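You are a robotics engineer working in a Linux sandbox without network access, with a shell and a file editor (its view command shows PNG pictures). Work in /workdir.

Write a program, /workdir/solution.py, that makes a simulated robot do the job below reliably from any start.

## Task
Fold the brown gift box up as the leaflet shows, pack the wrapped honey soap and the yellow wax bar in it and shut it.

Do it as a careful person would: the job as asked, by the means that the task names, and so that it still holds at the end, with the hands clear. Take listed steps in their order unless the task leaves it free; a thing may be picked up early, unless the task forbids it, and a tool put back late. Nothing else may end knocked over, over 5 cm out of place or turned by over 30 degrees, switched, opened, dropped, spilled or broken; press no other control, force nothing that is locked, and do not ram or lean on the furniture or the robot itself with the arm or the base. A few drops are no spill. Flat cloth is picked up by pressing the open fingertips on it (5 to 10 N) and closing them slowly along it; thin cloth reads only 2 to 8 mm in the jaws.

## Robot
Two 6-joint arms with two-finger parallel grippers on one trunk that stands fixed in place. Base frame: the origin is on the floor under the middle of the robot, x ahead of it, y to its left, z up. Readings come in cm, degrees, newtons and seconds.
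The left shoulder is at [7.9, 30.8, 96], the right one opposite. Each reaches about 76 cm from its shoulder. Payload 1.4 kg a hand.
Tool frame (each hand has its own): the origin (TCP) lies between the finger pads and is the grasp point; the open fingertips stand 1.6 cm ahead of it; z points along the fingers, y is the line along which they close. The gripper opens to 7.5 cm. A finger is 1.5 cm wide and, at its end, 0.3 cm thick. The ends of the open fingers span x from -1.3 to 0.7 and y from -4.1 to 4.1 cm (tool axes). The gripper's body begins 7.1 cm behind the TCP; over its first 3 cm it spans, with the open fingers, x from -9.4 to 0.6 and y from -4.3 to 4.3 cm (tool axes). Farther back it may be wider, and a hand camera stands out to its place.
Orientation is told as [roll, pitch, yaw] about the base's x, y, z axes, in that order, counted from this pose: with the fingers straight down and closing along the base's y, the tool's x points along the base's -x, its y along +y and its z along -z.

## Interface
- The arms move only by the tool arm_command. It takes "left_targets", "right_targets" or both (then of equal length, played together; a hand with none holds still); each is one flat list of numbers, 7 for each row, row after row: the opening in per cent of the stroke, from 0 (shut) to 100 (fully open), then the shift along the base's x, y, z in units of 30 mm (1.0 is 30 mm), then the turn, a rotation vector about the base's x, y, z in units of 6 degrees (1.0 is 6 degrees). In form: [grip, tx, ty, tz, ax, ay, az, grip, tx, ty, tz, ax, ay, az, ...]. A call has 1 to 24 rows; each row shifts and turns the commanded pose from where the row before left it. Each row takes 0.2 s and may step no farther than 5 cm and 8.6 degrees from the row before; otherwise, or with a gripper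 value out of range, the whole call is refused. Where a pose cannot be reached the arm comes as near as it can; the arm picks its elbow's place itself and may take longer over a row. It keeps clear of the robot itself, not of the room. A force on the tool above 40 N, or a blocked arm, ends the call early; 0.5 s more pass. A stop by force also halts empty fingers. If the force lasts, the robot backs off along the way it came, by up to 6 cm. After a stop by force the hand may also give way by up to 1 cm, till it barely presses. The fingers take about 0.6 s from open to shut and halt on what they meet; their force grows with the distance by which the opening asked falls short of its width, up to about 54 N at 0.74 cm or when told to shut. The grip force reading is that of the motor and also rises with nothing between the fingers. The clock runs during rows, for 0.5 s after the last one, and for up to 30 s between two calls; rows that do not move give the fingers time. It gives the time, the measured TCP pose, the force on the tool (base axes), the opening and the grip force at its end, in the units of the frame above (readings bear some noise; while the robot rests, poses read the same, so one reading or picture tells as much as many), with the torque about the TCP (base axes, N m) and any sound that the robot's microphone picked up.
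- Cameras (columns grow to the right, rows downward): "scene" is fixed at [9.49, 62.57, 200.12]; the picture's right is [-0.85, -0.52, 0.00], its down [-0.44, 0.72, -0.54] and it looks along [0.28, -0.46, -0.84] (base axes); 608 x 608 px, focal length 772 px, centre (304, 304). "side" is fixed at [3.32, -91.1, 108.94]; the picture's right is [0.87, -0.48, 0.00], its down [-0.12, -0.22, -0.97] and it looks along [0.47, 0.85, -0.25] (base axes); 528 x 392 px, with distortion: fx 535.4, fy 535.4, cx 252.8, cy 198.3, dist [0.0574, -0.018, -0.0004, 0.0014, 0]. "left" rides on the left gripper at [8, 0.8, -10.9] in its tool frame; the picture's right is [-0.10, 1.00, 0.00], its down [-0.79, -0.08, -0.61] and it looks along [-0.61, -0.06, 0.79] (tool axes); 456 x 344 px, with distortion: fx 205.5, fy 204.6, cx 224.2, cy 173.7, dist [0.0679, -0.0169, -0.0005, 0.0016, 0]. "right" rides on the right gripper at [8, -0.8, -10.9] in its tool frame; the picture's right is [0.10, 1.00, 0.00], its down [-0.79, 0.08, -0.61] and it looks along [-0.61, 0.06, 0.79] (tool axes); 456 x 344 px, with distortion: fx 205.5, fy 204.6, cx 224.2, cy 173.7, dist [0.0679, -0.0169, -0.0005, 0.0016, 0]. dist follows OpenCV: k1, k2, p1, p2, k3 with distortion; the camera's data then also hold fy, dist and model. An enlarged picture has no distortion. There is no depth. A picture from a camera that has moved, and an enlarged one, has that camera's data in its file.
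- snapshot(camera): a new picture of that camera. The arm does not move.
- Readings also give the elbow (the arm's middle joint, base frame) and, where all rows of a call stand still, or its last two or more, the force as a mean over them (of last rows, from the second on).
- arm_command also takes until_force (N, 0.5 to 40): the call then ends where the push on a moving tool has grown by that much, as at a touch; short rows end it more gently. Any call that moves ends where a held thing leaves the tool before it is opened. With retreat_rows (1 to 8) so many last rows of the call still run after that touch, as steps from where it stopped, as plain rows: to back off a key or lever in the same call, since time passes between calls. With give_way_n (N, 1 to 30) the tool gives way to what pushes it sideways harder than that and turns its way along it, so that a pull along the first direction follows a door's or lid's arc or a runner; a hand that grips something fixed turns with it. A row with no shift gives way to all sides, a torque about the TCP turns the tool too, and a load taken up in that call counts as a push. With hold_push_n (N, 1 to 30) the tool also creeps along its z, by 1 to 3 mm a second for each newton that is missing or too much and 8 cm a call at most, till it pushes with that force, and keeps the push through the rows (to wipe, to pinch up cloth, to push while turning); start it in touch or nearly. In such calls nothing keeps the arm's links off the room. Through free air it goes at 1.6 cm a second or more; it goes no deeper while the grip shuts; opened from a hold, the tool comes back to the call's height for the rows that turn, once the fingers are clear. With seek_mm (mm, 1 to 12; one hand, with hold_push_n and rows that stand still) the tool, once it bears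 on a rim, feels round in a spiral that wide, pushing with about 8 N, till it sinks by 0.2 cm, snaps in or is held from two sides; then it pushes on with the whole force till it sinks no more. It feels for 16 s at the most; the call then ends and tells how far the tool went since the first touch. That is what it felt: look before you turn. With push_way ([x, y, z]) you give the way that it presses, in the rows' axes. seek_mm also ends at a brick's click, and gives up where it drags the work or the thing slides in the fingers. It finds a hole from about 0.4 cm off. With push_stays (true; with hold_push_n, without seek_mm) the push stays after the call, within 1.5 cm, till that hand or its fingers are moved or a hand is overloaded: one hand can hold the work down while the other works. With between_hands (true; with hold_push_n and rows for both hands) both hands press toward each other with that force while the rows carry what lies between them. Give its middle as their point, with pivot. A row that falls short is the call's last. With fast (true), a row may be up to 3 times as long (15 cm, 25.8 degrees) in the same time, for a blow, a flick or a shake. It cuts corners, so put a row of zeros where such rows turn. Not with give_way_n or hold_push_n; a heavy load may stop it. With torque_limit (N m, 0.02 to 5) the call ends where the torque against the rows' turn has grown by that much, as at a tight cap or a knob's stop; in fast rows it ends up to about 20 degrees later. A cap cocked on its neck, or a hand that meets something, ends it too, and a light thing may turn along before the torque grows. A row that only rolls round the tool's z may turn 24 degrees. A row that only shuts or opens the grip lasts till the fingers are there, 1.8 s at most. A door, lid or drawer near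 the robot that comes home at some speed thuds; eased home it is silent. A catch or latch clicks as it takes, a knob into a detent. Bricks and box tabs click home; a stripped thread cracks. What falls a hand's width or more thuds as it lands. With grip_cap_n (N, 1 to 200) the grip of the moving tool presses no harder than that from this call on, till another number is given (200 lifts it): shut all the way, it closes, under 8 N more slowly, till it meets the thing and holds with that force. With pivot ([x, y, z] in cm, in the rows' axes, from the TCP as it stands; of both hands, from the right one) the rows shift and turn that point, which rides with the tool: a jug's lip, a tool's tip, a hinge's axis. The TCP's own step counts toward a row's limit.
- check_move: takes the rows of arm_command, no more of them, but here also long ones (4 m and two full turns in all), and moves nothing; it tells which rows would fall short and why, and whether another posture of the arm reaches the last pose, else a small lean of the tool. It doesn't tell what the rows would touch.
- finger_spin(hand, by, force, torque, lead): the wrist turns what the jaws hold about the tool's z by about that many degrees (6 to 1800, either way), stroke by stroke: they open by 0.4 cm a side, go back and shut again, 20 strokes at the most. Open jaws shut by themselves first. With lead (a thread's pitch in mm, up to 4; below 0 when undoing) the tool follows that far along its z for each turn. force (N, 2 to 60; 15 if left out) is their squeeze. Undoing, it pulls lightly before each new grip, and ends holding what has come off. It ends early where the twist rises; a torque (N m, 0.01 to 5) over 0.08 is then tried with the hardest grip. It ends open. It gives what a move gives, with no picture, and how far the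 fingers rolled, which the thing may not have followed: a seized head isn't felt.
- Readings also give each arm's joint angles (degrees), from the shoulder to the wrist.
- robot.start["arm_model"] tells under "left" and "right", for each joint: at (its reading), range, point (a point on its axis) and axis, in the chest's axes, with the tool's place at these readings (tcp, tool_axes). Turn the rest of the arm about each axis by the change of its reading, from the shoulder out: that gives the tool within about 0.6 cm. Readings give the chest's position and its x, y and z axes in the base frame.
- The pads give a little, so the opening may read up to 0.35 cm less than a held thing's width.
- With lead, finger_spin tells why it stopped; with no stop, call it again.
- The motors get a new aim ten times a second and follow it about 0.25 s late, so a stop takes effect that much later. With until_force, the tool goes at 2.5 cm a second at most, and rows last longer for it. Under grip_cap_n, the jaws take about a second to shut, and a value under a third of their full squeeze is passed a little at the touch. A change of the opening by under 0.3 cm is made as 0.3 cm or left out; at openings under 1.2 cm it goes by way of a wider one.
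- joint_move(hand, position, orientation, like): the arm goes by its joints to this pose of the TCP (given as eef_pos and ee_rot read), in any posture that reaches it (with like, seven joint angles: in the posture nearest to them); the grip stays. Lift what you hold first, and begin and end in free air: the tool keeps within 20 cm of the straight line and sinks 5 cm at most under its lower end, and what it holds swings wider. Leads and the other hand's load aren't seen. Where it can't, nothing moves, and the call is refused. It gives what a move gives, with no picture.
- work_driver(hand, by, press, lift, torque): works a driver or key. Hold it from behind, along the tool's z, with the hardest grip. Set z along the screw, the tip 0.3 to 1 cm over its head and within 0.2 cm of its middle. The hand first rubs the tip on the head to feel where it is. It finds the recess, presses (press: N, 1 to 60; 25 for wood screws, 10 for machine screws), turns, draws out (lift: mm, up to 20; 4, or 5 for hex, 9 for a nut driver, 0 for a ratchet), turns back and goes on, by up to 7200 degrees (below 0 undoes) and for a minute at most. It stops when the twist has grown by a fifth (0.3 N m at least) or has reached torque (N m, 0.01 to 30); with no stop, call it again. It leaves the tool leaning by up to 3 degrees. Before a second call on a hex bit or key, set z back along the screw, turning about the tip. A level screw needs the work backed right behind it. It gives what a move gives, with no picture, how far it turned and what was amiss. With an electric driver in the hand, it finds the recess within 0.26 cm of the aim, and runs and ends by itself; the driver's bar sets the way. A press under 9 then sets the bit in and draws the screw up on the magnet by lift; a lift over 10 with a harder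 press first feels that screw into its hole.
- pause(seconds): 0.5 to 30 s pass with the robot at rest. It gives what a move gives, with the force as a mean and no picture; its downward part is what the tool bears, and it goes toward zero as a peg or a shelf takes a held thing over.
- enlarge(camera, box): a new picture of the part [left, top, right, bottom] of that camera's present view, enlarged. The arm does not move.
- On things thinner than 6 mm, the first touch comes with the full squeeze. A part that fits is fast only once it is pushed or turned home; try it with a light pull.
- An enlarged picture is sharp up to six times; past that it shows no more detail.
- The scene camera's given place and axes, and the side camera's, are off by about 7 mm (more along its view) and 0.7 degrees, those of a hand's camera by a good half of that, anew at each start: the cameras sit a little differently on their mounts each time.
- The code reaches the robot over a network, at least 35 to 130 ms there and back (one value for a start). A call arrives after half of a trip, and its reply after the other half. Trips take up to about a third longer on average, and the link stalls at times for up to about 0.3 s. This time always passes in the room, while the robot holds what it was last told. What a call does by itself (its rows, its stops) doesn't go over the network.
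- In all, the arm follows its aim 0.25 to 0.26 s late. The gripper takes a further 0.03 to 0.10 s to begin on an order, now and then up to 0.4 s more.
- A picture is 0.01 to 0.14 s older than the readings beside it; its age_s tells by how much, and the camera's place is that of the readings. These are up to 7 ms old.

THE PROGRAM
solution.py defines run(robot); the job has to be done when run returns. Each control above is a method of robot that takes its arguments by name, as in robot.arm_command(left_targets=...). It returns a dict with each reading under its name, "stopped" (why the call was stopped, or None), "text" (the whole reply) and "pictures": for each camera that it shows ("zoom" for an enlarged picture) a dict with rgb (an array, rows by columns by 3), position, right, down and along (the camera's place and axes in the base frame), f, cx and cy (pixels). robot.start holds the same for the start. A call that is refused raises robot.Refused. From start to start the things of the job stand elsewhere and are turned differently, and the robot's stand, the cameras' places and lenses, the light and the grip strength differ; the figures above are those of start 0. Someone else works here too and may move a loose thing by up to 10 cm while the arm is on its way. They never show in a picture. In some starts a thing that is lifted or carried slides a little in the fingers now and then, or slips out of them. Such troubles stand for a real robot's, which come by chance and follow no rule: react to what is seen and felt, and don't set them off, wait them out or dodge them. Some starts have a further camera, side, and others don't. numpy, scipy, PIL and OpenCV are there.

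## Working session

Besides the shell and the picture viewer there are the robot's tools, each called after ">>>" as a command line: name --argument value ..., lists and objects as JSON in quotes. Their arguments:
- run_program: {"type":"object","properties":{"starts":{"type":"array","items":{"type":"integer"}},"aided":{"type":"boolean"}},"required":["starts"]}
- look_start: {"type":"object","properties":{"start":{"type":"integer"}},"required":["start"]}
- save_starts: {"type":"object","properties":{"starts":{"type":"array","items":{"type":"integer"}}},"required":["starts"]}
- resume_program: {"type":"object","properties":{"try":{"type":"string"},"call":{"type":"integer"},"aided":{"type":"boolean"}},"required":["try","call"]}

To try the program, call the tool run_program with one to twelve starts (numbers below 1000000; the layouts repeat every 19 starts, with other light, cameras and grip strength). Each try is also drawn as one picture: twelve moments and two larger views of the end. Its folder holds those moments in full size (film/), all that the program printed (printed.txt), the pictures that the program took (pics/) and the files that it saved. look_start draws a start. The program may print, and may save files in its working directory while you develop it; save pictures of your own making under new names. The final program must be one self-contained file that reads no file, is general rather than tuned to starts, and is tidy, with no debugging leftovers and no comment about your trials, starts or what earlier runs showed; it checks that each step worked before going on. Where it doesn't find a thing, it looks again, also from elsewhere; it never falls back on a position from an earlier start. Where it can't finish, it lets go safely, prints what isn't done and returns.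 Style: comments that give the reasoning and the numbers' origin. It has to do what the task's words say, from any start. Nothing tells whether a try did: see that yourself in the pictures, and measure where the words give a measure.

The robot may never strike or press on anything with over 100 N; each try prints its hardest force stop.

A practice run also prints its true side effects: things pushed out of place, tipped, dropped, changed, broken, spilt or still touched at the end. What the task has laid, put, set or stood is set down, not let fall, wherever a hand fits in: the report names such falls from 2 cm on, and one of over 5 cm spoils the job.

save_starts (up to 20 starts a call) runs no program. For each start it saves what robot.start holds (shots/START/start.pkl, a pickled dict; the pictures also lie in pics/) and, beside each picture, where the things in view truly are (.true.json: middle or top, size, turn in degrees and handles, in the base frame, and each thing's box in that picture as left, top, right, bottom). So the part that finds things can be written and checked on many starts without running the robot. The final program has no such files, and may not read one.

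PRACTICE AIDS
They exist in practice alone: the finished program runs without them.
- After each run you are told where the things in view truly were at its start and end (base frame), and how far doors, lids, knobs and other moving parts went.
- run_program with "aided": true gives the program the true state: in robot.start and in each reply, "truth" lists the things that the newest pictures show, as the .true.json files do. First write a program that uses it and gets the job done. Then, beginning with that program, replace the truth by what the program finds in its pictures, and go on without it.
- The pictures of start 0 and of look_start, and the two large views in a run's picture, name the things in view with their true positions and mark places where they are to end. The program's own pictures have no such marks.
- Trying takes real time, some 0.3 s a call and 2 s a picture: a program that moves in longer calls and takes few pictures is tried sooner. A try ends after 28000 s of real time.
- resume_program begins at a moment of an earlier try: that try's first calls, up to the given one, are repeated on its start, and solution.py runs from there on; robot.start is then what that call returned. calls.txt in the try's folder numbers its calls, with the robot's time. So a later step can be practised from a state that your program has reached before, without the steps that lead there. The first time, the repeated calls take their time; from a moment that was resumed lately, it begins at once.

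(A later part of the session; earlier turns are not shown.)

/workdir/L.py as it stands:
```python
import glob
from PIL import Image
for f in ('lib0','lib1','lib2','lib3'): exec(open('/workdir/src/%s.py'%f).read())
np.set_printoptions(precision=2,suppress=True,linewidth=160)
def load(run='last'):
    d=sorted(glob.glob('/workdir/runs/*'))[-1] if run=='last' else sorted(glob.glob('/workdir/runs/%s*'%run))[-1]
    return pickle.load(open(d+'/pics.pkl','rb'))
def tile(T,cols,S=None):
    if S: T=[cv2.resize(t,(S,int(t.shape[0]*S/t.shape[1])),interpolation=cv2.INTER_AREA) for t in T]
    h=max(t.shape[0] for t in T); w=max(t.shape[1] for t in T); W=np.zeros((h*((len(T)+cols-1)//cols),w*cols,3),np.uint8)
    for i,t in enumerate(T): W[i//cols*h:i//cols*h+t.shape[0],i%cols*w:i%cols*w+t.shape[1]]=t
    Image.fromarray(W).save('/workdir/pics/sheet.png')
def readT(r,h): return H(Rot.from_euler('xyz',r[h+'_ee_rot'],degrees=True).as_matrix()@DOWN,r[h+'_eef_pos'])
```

>>> resume_program --try "027_start15" --call 39

```text
start 15: the program ran to its end; ended at 89 s after 20 calls; force stops 0; side effects: none; picture: runs/028_start15/film.png
truly, at the start (base frame, cm): brown gift box middle [33.4, -0.6, 74.1], turned -14.0 degrees; wrapped honey soap middle [45.7, 46.3, 75.0], turned 114.0 degrees; brown gift box inside top [33.5, -0.2, 74.3], turned -14.0 degrees; yellow wax bar middle [31.9, -22.1, 74.8], turned -24.0 degrees; brown gift box front wall middle [31.4, -8.9, 74.1], turned to 0.0 degrees (shut 90.0, open 0.0); brown gift box right front ear middle [42.5, -11.4, 74.1], turned to -0.0 degrees (shut 90.0, open 0.0); brown gift box left front ear middle [20.3, -6.1, 74.1], turned to -0.0 degrees (shut 90.0, open 0.0); brown gift box tuck flap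 middle [39.2, 23.7, 74.1], turned to -0.0 degrees (shut 90.0, open 0.0); brown gift box left lid wing middle [27.1, 18.3, 74.1], turned to 0.0 degrees (shut 90.0, open 0.0); brown gift box lid middle [37.3, 15.9, 74.1], turned to -0.0 degrees (shut 90.0, open 0.0); brown gift box right outer wall middle [45.5, -3.5, 74.1], turned to -0.0 degrees (shut 90.0, open 0.0); brown gift box left outer wall middle [21.2, 2.3, 74.1], turned to -0.0 degrees (shut 90.0, open 0.0); brown gift box back wall middle [35.4, 7.7, 74.1], turned to -0.0 degrees (shut 90.0, open 0.0); brown gift box left back ear middle [24.3, 10.2, 74.1], turned to 0.0 degrees (shut 90.0, open 0.0); brown gift box right wall top middle [48.9, -4.3, 74.1], turned to 0.0 degrees (shut 90.0, open 0.0); brown gift box right lid wing middle [47.6, 13.4, 74.1], turned to 0.0 degrees (shut 90.0, open 0.0)
truly, at the end (base frame, cm): brown gift box middle [33.4, -0.6, 74.1], turned -14.0 degrees; wrapped honey soap middle [45.7, 46.3, 75.0], turned 114.0 degrees; brown gift box inside top [33.5, -0.2, 74.3], turned -14.0 degrees; yellow wax bar middle [31.9, -22.1, 74.8], turned -24.0 degrees; brown gift box back wall middle [35.4, 7.7, 74.2], turned to 0.0 degrees (shut 90.0, open 0.0); brown gift box front wall middle [31.4, -8.9, 74.2], turned to 0.0 degrees (shut 90.0, open 0.0); brown gift box right outer wall middle [45.5, -3.5, 74.2], turned to 0.0 degrees (shut 90.0, open 0.0); brown gift box right back ear middle [46.4, 4.9, 74.2], turned to 0.0 degrees (shut 90.0, open 0.0); brown gift box right front ear middle [42.5, -11.4, 74.2], turned to 0.0 degrees (shut 90.0, open 0.0); brown gift box right wall top middle [48.9, -4.3, 74.2], turned to -0.0 degrees (shut 90.0, open 0.0); brown gift box left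 outer wall middle [21.2, 2.3, 74.2], turned to 0.0 degrees (shut 90.0, open 0.0); brown gift box left back ear middle [24.3, 10.2, 74.2], turned to 0.0 degrees (shut 90.0, open 0.0); brown gift box lid middle [37.3, 15.9, 74.2], turned to -0.0 degrees (shut 90.0, open 0.0); brown gift box left front ear middle [20.3, -6.1, 74.2], turned to 0.0 degrees (shut 90.0, open 0.0); brown gift box right lid wing middle [47.5, 13.4, 74.2], turned to 0.0 degrees (shut 90.0, open 0.0); brown gift box right inner wall middle [52.2, -5.1, 74.2], turned to -0.0 degrees (shut 90.0, open 0.0)
truly, parts that move: brown gift box front wall turns from 90 (shut) to 0 (open) degrees: 0 at the start, 0 to 0 on the way, 0 at the end; brown gift box right front ear turns from 90 (shut) to 0 (open) degrees: -0 at the start, -0 to -0 on the way, 0 at the end; brown gift box left front ear turns from 90 (shut) to 0 (open) degrees: -0 at the start, -0 to -0 on the way, 0 at the end; brown gift box tuck flap turns from 90 (shut) to 0 (open) degrees: -0 at the start, -0 to -0 on the way, -0 at the end; brown gift box left lid wing turns from 90 (shut) to 0 (open) degrees: 0 at the start, 0 to 0 on the way, 0 at the end; brown gift box lid turns from 90 (shut) to 0 (open) degrees: -0 at the start, -0 to -0 on the way, -0 at the end; brown gift box right outer wall turns from 90 (shut) to 0 (open) degrees: -0 at the start, -0 to -0 on the way, 0 at the end; brown gift box left outer wall turns from 90 (shut) to 0 (open) degrees: -0 at the start, -0 to -0 on the way, 0 at the end
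```

```bash
cd /workdir; python3 - <<'E'
from L import *
D=pickle.load(open(glob.glob('runs/028*/D.pkl')[0],'rb'))
dq=[];tau=[]
for qc,qm,F,Tq,J,p,g in D:
    t=J[:3].T@np.array(F)*180/np.pi/100+J[3:].T@np.array(Tq); dq.append(np.radians(qc-qm)); tau.append(-t)
    print(np.round(g-p,1),F)
dq=np.array(dq);tau=np.array(tau)
for j in range(6):
    A=np.c_[dq[:,j],np.ones(len(dq))]; x=np.linalg.lstsq(A,tau[:,j],rcond=None)[0]; print(j,x,np.std(A@x-tau[:,j]).round(3),np.std(tau[:,j]).round(2))
E
```

```text
[-0.1 -0.2 -0.3] [0.2, -0.8, 1.7]
[ 0.  -0.1 -1.3] [-1.6, 2.9, 5.9]
[-0.  -0.1 -2.5] [-2.8, 3.1, 10.1]
[ 0.   0.7 -2.5] [0.7, -1.4, 10.3]
[-0.2 -1.  -2.5] [-2.3, 5.7, 10.0]
[ 0.8 -0.4 -2.5] [-1.5, 1.2, 10.0]
[-0.9  0.2 -2.5] [3.6, -0.8, 11.5]
[-0.  -0.1 -1.3] [-3.4, 3.1, 3.9]
[ 0.1 -0.3  0.6] [0.7, 1.0, -2.3]
[ 0.1 -0.3  0.6] [3.6, -3.0, -1.0]
[0.1 0.  0. ] [0.9, -0.4, 1.8]
[ 0.1  0.3 -1.4] [-1.7, -0.2, 4.1]
[ 0.1  0.8 -2.5] [-0.9, 2.7, 7.0]
[ 0.1  1.4 -2.6] [-1.0, -1.7, 5.5]
[-0.2  0.6 -2.6] [2.0, 2.6, 6.1]
[ 0.7  1.1 -2.6] [-2.4, -0.7, 4.7]
[-0.9  1.5 -2.6] [2.7, -2.2, 4.3]
[ 0.1  0.8 -1.4] [-1.0, -0.1, 3.1]
[ 0.2 -0.   0.5] [3.5, -2.0, -2.4]
[ 0.3 -0.1  0.4] [1.0, -0.3, -0.8]
0 [71.3  -0.07] 0.343 0.55
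1 [63.   0.5] 0.778 1.55
2 [54.38  0.37] 0.68 0.95
3 [15.09  0.16] 0.492 0.69
4 [ 9.38 -0.04] 0.203 0.42
5 [10.9  -0.09] 0.085 0.14
```

```bash
cd /workdir && ls -la . src exp && cat mk.sh lg.sh && wc -l src/* exp/*
```

```text
.:
total 108
drwxr-xr-x  8 agent agent  4096 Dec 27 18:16 .
drwxr-xr-x 22 root  root   4096 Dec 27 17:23 ..
-rw-r--r--  1 agent agent   868 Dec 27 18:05 L.py
-rw-r--r--  1 agent agent   529 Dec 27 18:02 a1.py
-rw-r--r--  1 agent agent  1859 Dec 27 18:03 a2.py
-rw-r--r--  1 agent agent   754 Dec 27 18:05 a3.py
drwxr-xr-x  2 agent agent  4096 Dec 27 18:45 exp
-rw-r--r--  1 agent agent  1345 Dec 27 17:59 gm.py
-rwxr-xr-x  1 agent agent   118 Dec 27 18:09 lg.sh
-rwxr-xr-x  1 agent agent    83 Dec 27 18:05 mk.sh
-rw-r--r--  1 agent agent  1525 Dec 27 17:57 outl.py
drwxr-xr-x  2 agent agent  4096 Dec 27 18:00 pics
-rw-r--r--  1 agent agent   924 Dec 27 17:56 rect.py
drwxr-xr-x 29 agent agent  4096 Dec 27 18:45 runs
-rw-r--r--  1 agent agent   850 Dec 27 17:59 sheet.py
drwxr-xr-x 21 agent agent  4096 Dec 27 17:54 shots
-rw-r--r--  1 agent agent 25929 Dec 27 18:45 solution.py
drwxr-xr-x  2 agent agent  4096 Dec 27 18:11 src
drwxr-xr-x  3 agent agent  4096 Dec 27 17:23 start0
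-rw-r--r--  1 agent agent   887 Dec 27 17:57 top.py

exp:
total 124
drwxr-xr-x 2 agent agent  4096 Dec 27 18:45 .
drwxr-xr-x 8 agent agent  4096 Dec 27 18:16 ..
-rw-r--r-- 1 agent agent  1310 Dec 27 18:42 cal.py
-rw-r--r-- 1 agent agent 49304 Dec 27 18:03 cal1.pkl
-rw-r--r-- 1 agent agent   530 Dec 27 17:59 e1.py
-rw-r--r-- 1 agent agent  1630 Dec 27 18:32 e10.py
-rw-r--r-- 1 agent agent  1089 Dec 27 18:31 e11.py
-rw-r--r-- 1 agent agent   295 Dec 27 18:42 e12.py
-rw-r--r-- 1 agent agent   267 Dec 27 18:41 e13.py
-rw-r--r-- 1 agent agent   590 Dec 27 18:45 e14.py
-rw-r--r-- 1 agent agent   940 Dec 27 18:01 e2.py
-rw-r--r-- 1 agent agent   636 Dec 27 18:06 e3.py
-rw-r--r-- 1 agent agent   697 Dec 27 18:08 e4.py
-rw-r--r-- 1 agent agent   887 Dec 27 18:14 e5.py
-rw-r--r-- 1 agent agent  1216 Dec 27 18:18 e6.py
-rw-r--r-- 1 agent agent   807 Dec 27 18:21 e7.py
-rw-r--r-- 1 agent agent  1104 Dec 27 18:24 e8.py
-rw-r--r-- 1 agent agent  1325 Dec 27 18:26 e9.py
-rw-r--r-- 1 agent agent  2649 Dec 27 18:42 ops.py

src:
total 36
drwxr-xr-x 2 agent agent 4096 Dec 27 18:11 .
drwxr-xr-x 8 agent agent 4096 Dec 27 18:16 ..
-rw-r--r-- 1 agent agent 3884 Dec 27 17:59 lib0.py
-rw-r--r-- 1 agent agent 4356 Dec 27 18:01 lib1.py
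-rw-r--r-- 1 agent agent 3974 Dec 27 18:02 lib2.py
-rw-r--r-- 1 agent agent 9166 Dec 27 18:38 lib3.py
#!/bin/bash
cat src/lib0.py src/lib1.py src/lib2.py src/lib3.py "$@" > solution.py
#!/bin/bash
d=$(ls -d /workdir/runs/* | tail -1); echo $d; grep -v '^cal\|^view\|^eye' $d/log.txt | cut -c1-${1:-220}
   70 src/lib0.py
   73 src/lib1.py
   69 src/lib2.py
  147 src/lib3.py
   18 exp/cal.py
  363 exp/cal1.pkl
    7 exp/e1.py
   25 exp/e10.py
   22 exp/e11.py
    6 exp/e12.py
    6 exp/e13.py
   10 exp/e14.py
   16 exp/e2.py
   13 exp/e3.py
   12 exp/e4.py
   16 exp/e5.py
   21 exp/e6.py
   15 exp/e7.py
   18 exp/e8.py
   21 exp/e9.py
   47 exp/ops.py
  995 total
```

```bash
cd /workdir && cat src/lib0.py src/lib1.py src/lib2.py
```

```text
import numpy as np, cv2, pickle, time
from scipy.spatial.transform import Rotation as Rot
DOWN = np.diag([-1.0, 1.0, -1.0])
X,Y,Z=np.eye(3)
def rot(axis,deg):
    a=np.asarray(axis,float); return Rot.from_rotvec(a/np.linalg.norm(a)*np.radians(deg)).as_matrix()
def unit(v):
    v=np.asarray(v,float); return v/np.linalg.norm(v)
def axes(z,x):
    z=unit(z); x=np.asarray(x,float); x=unit(x-z*(x@z)); return np.stack([x,np.cross(z,x),z],1)
LOG=[]
def log(*a):
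    s=' '.join(str(np.round(x,2).tolist()) if isinstance(x,(np.ndarray,float,list,tuple)) else str(x) for x in a)
    with open('log.txt','a') as f: f.write(s+'\n')
class Rig:
    def __init__(s,robot):
        s.robot=robot; s.r=robot.start; s.cmd={}; s.grip={}; s.n=0; s.pics={}
        for h in ('left','right'):
            s.cmd[h]=s.pose(h); s.grip[h]=min(100,s.r[h+'_gripper_width']/7.5*100)
    def pose(s,h):
        return np.array(s.r[h+'_eef_pos'],float), Rot.from_euler('xyz',s.r[h+'_ee_rot'],degrees=True).as_matrix()@DOWN
    def play(s,paths,**kw):
        """paths: hand -> list of (p,R,grip), one per row"""
        n=max(len(v) for v in paths.values())
        for a in range(0,n,24):
            args={}
            for h,path in paths.items():
                path=list(path)+[path[-1]]*(n-len(path)); rows=[]; p0,R0=s.cmd[h]
                for p,R,g in path[a:a+24]:
                    rows+=[float(g),*((p-p0)/3),*(Rot.from_matrix(R@R0.T).as_rotvec(degrees=True)/6)]
                    p0,R0=np.array(p,float),R
                s.cmd[h]=(p0,R0); s.grip[h]=g; args[h+'_targets']=[float(x) for x in rows]
            s.r=s.robot.arm_command(**args,**kw); s.n+=1
            extra=[l for l in s.r['text'].split('\n') if not l.startswith(('t:','left_','right_','chest','left joints','right joints'))]
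            if extra: log('  >>',' | '.join(extra))
            if s.r['stopped']:
                for h in paths: s.cmd[h]=s.pose(h)
                return False
        return True
    def line(s,h,wps,step=3.0,deg=8.0,start=None):
        out=[]; p0,R0=s.cmd[h]; g0=s.grip[h]
        for w in wps:
            p=np.array(w[0],float); R=w[1] if len(w)>1 and w[1] is not None else R0; g=w[2] if len(w)>2 else g0
            rv=Rot.from_matrix(R@R0.T).as_rotvec()
            n=max(1,int(np.ceil(max(np.linalg.norm(p-p0)/step,np.degrees(np.linalg.norm(rv))/deg))))
            for i in range(1,n+1):
                out.append((p0+(p-p0)*i/n,Rot.from_rotvec(rv*i/n).as_matrix()@R0,g))
            p0,R0,g0=p,R,g
        return out
    def go(s,step=3.0,deg=8.0,opt={},**wps):
        return s.play({h:s.line(h,w,step,deg) for h,w in wps.items()},**opt)
    def show(s,tag,h):
        p,R=s.pose(h)
        log(tag,h,'n',s.n,'t',s.r['t'],'p',p,'err',p-s.cmd[h][0],'rerr',Rot.from_matrix(R@s.cmd[h][1].T).as_rotvec(degrees=True),'F',s.r[h+'_contact_force'],'w',s.r[h+'_gripper_width'])
    def snap(s,name,cam,box=None):
        r=s.robot.snapshot(camera=cam) if box is None else s.robot.enlarge(camera=cam,box=[int(b) for b in box]); s.n+=1
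        p=dict(list(r['pictures'].values())[0]); p['truth']=r.get('truth'); p['read']={k:v for k,v in s.r.items() if k.startswith(('left_','right_'))}
        s.pics[name]=p; return p
    def zoom(s,name,cam,P,half):
        c=s.robot.start['pictures'][cam]; q=proj(c,np.array(P,float)); r=half*c['f']/np.linalg.norm(np.array(P)-c['position'])
        H,W=c['rgb'].shape[:2]; r=min(r,H/2); q=np.clip(q,r,[W-r,H-r])
        return s.snap(name,cam,[q[0]-r,q[1]-r,q[0]+r,q[1]+r])
    def save(s):
        pickle.dump(s.pics,open('pics.pkl','wb'))
def proj(c,P):
    d=P-c['position']; z=d@c['along']; x=d@c['right']/z; y=d@c['down']/z
    if 'dist' in c:
        k1,k2,p1,p2,k3=c['dist']; r2=x*x+y*y; k=1+r2*(k1+r2*(k2+r2*k3))
        x,y=x*k+2*p1*x*y+p2*(r2+2*x*x),y*k+p1*(r2+2*y*y)+2*p2*x*y
    return np.stack([c['cx']+c['f']*x,c['cy']+c.get('fy',c['f'])*y],-1)
TABLE=74.0; T=0.28
def _m(p): return [(-u,v) for u,v in p]
def _sym(p): return p+_m(p)[::-1]
PANELS={'base':(None,None,None,_sym([(9.33,-5.4),(9.33,5.4)])),
 'front':('base',(0,-5.4),(-1,0),_sym([(0.01,-10.63),(0.55,-10.78),(0.98,-11.2),(1.09,-11.71),(9.05,-11.71),(9.05,-5.4)])),
 'back':('base',(0,5.4),(1,0),_sym([(9.05,5.4),(9.05,11.75)])),
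 'lid':('back',(0,11.69),(1,0),_sym([(8.3,11.69),(8.3,22.25)])),
 'tuck':('lid',(0,22.16),(1,0),_sym([(7.77,22.16),(7.77,25.78),(7.62,26.55),(7.05,27.35),(6.42,27.76),(5.55,27.94)]))}
for sd,s in (('R',1),('L',-1)):
    f=(lambda p:p) if s>0 else _m
    ear=[(9.0,5.77),(13.65,5.77),(14.02,6.17),(14.02,9.94),(11.48,11.37),(9.0,11.53)]
    PANELS['fear'+sd]=('front',(9*s,0),(0,-s),f([(u,-v) for u,v in ear]))
    PANELS['bear'+sd]=('back',(9*s,0),(0,-s),f(ear))
    PANELS['outer'+sd]=('base',(9.33*s,0),(0,-s),f([(9.33,-5.42),(9.95,-5.56),(15.72,-5.56),(15.72,5.56),(9.95,5.56),(9.33,5.42)]))
    PANELS['top'+sd]=('outer'+sd,(15.63*s,0),(0,-s),f([(15.63,-5.12),(16.31,-5.1),(16.31,5.1),(15.63,5.12)]))
    PANELS['inner'+sd]=('top'+sd,(16.31*s,0),(0,-s),f([(16.31,-5.1),(22.48,-4.82),(22.48,-3.93),(22.78,-3.68),(22.78,-2.0),(22.48,-1.78),(22.48,1.78),(22.78,2.0),(22.78,3.68),(22.48,3.93),(22.48,4.82),(16.31,5.1)]))
    PANELS['wing'+sd]=('lid',(8.17*s,0),(0,-s),f([(8.17,12.05),(9.12,12.16),(9.98,12.5),(10.92,13.12),(11.85,14.0),(12.82,15.2),(13.63,16.46),(13.63,19.66),(8.17,21.66)]))
def H(R=np.eye(3),p=(0,0,0)):
    M=np.eye(4); M[:3,:3]=R; M[:3,3]=p; return M
def ap(M,P): return np.asarray(P,float)@M[:3,:3].T+M[:3,3]
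def rodr(a,deg):
    t=np.radians(deg); K=np.array([[0,-a[2],a[1]],[a[2],0,-a[0]],[-a[1],a[0],0]]); return np.eye(3)+np.sin(t)*K+(1-np.cos(t))*K@K
def about(p,a,deg):
    R=rodr(a,deg); return H(R,p-R@p)
def box_frame(x,y,yaw): return H(rodr(Z,yaw),(x,y,TABLE))
def fold(ang):
    M={}
    for n,(par,p,a,_) in PANELS.items():
        M[n]=np.eye(4) if par is None else M[par]@about(np.array([*p,T/2]),np.array([*a,0.]),ang.get(n,0.))
    return M
def poly3(n,w): 
    p=np.array(PANELS[n][3]); return np.c_[p,np.full(len(p),w)]
def cam_pose(c): return H(np.stack([c['right'],c['down'],c['along']],1),c['position'])
def ortho(M):
    u,_,vt=np.linalg.svd(M[:3,:3]); return H(u@vt,M[:3,3])
def projM(c,M,P):
    d=(P-M[:3,3])@M[:3,:3]; z=np.maximum(d[...,2],0.5); x=d[...,0]/z; y=d[...,1]/z
    if 'dist' in c:
        k1,k2,p1,p2,k3=c['dist']; r2=np.minimum(x*x+y*y,2.6); k=1+r2*(k1+r2*(k2+r2*k3))
        x,y=x*k+2*p1*x*y+p2*(r2+2*x*x),y*k+p1*(r2+2*y*y)+2*p2*x*y
    return np.stack([c['cx']+c['f']*x,c['cy']+c.get('fy',c['f'])*y],-1)
def dens(P,step=0.7):
    out=[]
    for a,b in zip(P,np.roll(P,-1,0)):
        n=max(1,int(np.linalg.norm(b-a)/step)); out+=[a+(b-a)*i/n for i in range(n)]
    return np.array(out)
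def overlay(c,M,B,ang,scale=1,col=(255,0,255)):
    im=cv2.resize(c['rgb'],None,fx=scale,fy=scale,interpolation=cv2.INTER_CUBIC); F=fold(ang)
    for n in PANELS:
        q=projM(c,M,ap(B@F[n],dens(poly3(n,T))))*scale-0.5
        cv2.polylines(im,[np.round(np.clip(q,-3e3,3e3)*16).astype(np.int32)],True,col,1,cv2.LINE_AA,4)
    return im
class Kin:
    def __init__(s,start,h):
        m=start['arm_model'][h]; k=[0,1,3,4,5,6]; c=np.array(start['chest position'])
        s.q0=np.array(m['at'])[k]; s.pt=np.array(m['point'])[k]+c; s.ax=np.array([unit(m['axis'][i]) for i in k]); s.lim=np.array(m['range'])[k]
        s.T0=ortho(H(np.array(m['tool_axes']).T,np.array(m['tcp'])+c))
    def fk(s,q,full=False):
        M=np.eye(4); pts=[];axs=[]
        for i in range(6):
            pts.append(ap(M,s.pt[i])); axs.append(M[:3,:3]@s.ax[i]); M=M@about(s.pt[i],s.ax[i],q[i]-s.q0[i])
        return (M@s.T0,np.array(pts),np.array(axs)) if full else M@s.T0
    def jac(s,q):
        M,pts,axs=s.fk(q,True); return M,np.vstack([np.cross(axs,M[:3,3]-pts).T*np.pi/180,axs.T])
    def ik(s,p,R,q):
        q=np.array(q,float)
        for _ in range(60):
            M,J=s.jac(q); e=np.r_[p-M[:3,3],Rot.from_matrix(R@M[:3,:3].T).as_rotvec(degrees=True)]
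            if np.abs(e).max()<0.02: return q,True
            d=np.linalg.solve(J.T@J+1e-4*np.eye(6),J.T@e); q=np.clip(q+d*min(1,15/np.abs(d).max()),s.lim[:,0],s.lim[:,1])
        return q,False
def truth_box(tr):
    b=[t for t in tr if t['name']=='brown gift box'][0]; return b['centre'][0],b['centre'][1],b['yaw']
from scipy.ndimage import map_coordinates
def _samples(step=0.6):
    out={}
    for n in PANELS:
        P=poly3(n,0.); area=np.sum(P[:,0]*np.roll(P[:,1],-1)-P[:,1]*np.roll(P[:,0],-1)); pts=[];tan=[]
        for a,b in zip(P,np.roll(P,-1,0)):
            L=np.linalg.norm(b-a)
            if L<0.5: continue
            k=max(1,int(L/step))
            for i in range(k): pts.append(a+(b-a)*(i+.5)/k); tan.append((b-a)/L*np.sign(area))
        tan=np.array(tan); out[n]=(np.array(pts),tan,np.cross(tan,Z))
    return out
SAMPLES=_samples()
def prep(c):
    if 'hue' not in c:
        im=cv2.GaussianBlur(c['rgb'].astype(np.float32),(0,0),0.7)+6
        c['hue']=np.log(im[...,0]/im[...,1]); c['sat']=np.log(im[...,1]/im[...,2]); c['val']=im[...,1]
    return c
def model_mask(c,M,B,F):
    m=np.zeros(c['rgb'].shape[:2],np.uint8)
    for n in PANELS:
        for w in (0,T):
            q=projM(c,M,ap(B@F[n],dens(poly3(n,w),1.5)))-0.5
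            cv2.fillPoly(m,[np.round(np.clip(q,-3e3,3e3)*16).astype(np.int32)],1,cv2.LINE_8,4)
    return m
def find_edges(c,M,B,ang,reach):
    """silhouette points of the model matched to card/table borders; reach in cm"""
    prep(c); F=fold(ang); mask=model_mask(c,M,B,F); h,w=mask.shape
    names=[];loc=[];Q=[];N=[];S=[]
    for n,(p,t,o) in SAMPLES.items():
        A=B@F[n]; q0=projM(c,M,ap(A,p)); q1=projM(c,M,ap(A,p+[0,0,T]))
        d=projM(c,M,ap(A,p+0.05*t))-q0; d/=np.linalg.norm(d,axis=1)[:,None]+1e-9; nn=np.c_[d[:,1],-d[:,0]]
        nn*=np.sign(((projM(c,M,ap(A,p+0.05*o))-q0)*nn).sum(1))[:,None]
        up=((q1-q0)*nn).sum(1)>0; q=np.where(up[:,None],q1,q0); z=(ap(A,p)-M[:3,3])@M[:3,2]
        e=np.floor(q+nn*2.5).astype(int); ok=(z>3)&(e[:,0]>2)&(e[:,0]<w-3)&(e[:,1]>2)&(e[:,1]<h-3)
        ok[ok]=mask[e[ok,1],e[ok,0]]==0
        names+=[n]*ok.sum(); loc.append((p+up[:,None]*[0,0,T])[ok]); Q.append(q[ok]); N.append(nn[ok]); S.append(c['f']/z[ok])
    names=np.array(names); loc,Q,N,S=map(np.concatenate,(loc,Q,N,S))
    if len(Q)==0: return names,loc,Q,N,S,0
    r=np.maximum(reach*S,2.5); K=int(min(r.max(),80))+5; k=np.arange(-K,K+1)
    P=Q[:,None]+N[:,None]*k[None,:,None]-0.5
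    get=lambda a: map_coordinates(c[a],[P[...,1],P[...,0]],order=1,mode='constant',cval=0)
    hue,sat=get('hue'),get('sat')
    card=(hue>0.08)&(hue<0.42)&(sat>0.12); green=(hue<-0.08)&(sat>-0.02)
    cross=(hue[:,3:-4]>0)&(hue[:,4:-3]<=0)&(card[:,1:-6]|card[:,:-7])&green[:,6:-1]&green[:,7:]
    pos=k[3:-4]+hue[:,3:-4]/np.maximum(hue[:,3:-4]-hue[:,4:-3],1e-6)
    cost=np.where(cross&(np.abs(pos)<=r[:,None]),np.abs(pos),1e9); j=cost.argmin(1); i=np.arange(len(j)); ok=cost[i,j]<1e8
    return names[ok],loc[ok],(Q+N*pos[i,j][:,None])[ok],N[ok],S[ok],len(Q)
def fit(cams,state,x0,sig,reaches=(2,1.5,1,0.6,0.4,0.3,0.2,0.2),prior=None):
    """state(x)->(camera poses,B,ang); residuals in cm at the card"""
    x=np.array(x0,float); prior=x.copy() if prior is None else prior; sig=np.array(sig,float)
    for reach in reaches:
        Ms,B,ang=state(x); E=[find_edges(c,M,B,ang,reach) for c,M in zip(cams,Ms)]
        def res(x):
            Ms,B,ang=state(x); F=fold(ang); out=[]
            for c,M,(names,loc,Q,N,S,_) in zip(cams,Ms,E):
                P=np.empty_like(loc)
                for n in set(names): P[names==n]=ap(B@F[n],loc[names==n])
                out.append(((projM(c,M,P)-Q)*N).sum(1)/S)
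            return np.concatenate(out)
        r=res(x); J=np.stack([(res(x+np.eye(len(x))[i]*0.01)-r)/0.01 for i in range(len(x))],1); d=np.zeros(len(x))
        for _ in range(5):
            e=r+J@d; w=1/(1+(e/(0.3*reach))**2)**2/(0.15+0.3*reach)**2
            A=J.T@(J*w[:,None])+np.diag(1/sig**2); d=np.linalg.solve(A,-J.T@(w*r)-(x-prior)/sig**2)
        x=x+d
    e=r+J@d
    return x,dict(n=len(e),of=sum(k[5] for k in E),rms=float(np.sqrt(np.mean(e**2))) if len(e) else 9,sd=np.sqrt(np.diag(np.linalg.inv(A))))
def nudge(M,x,p):
    R=Rot.from_rotvec(x[3:6],degrees=True).as_matrix(); return H(R,p-R@p+x[:3])@M
```

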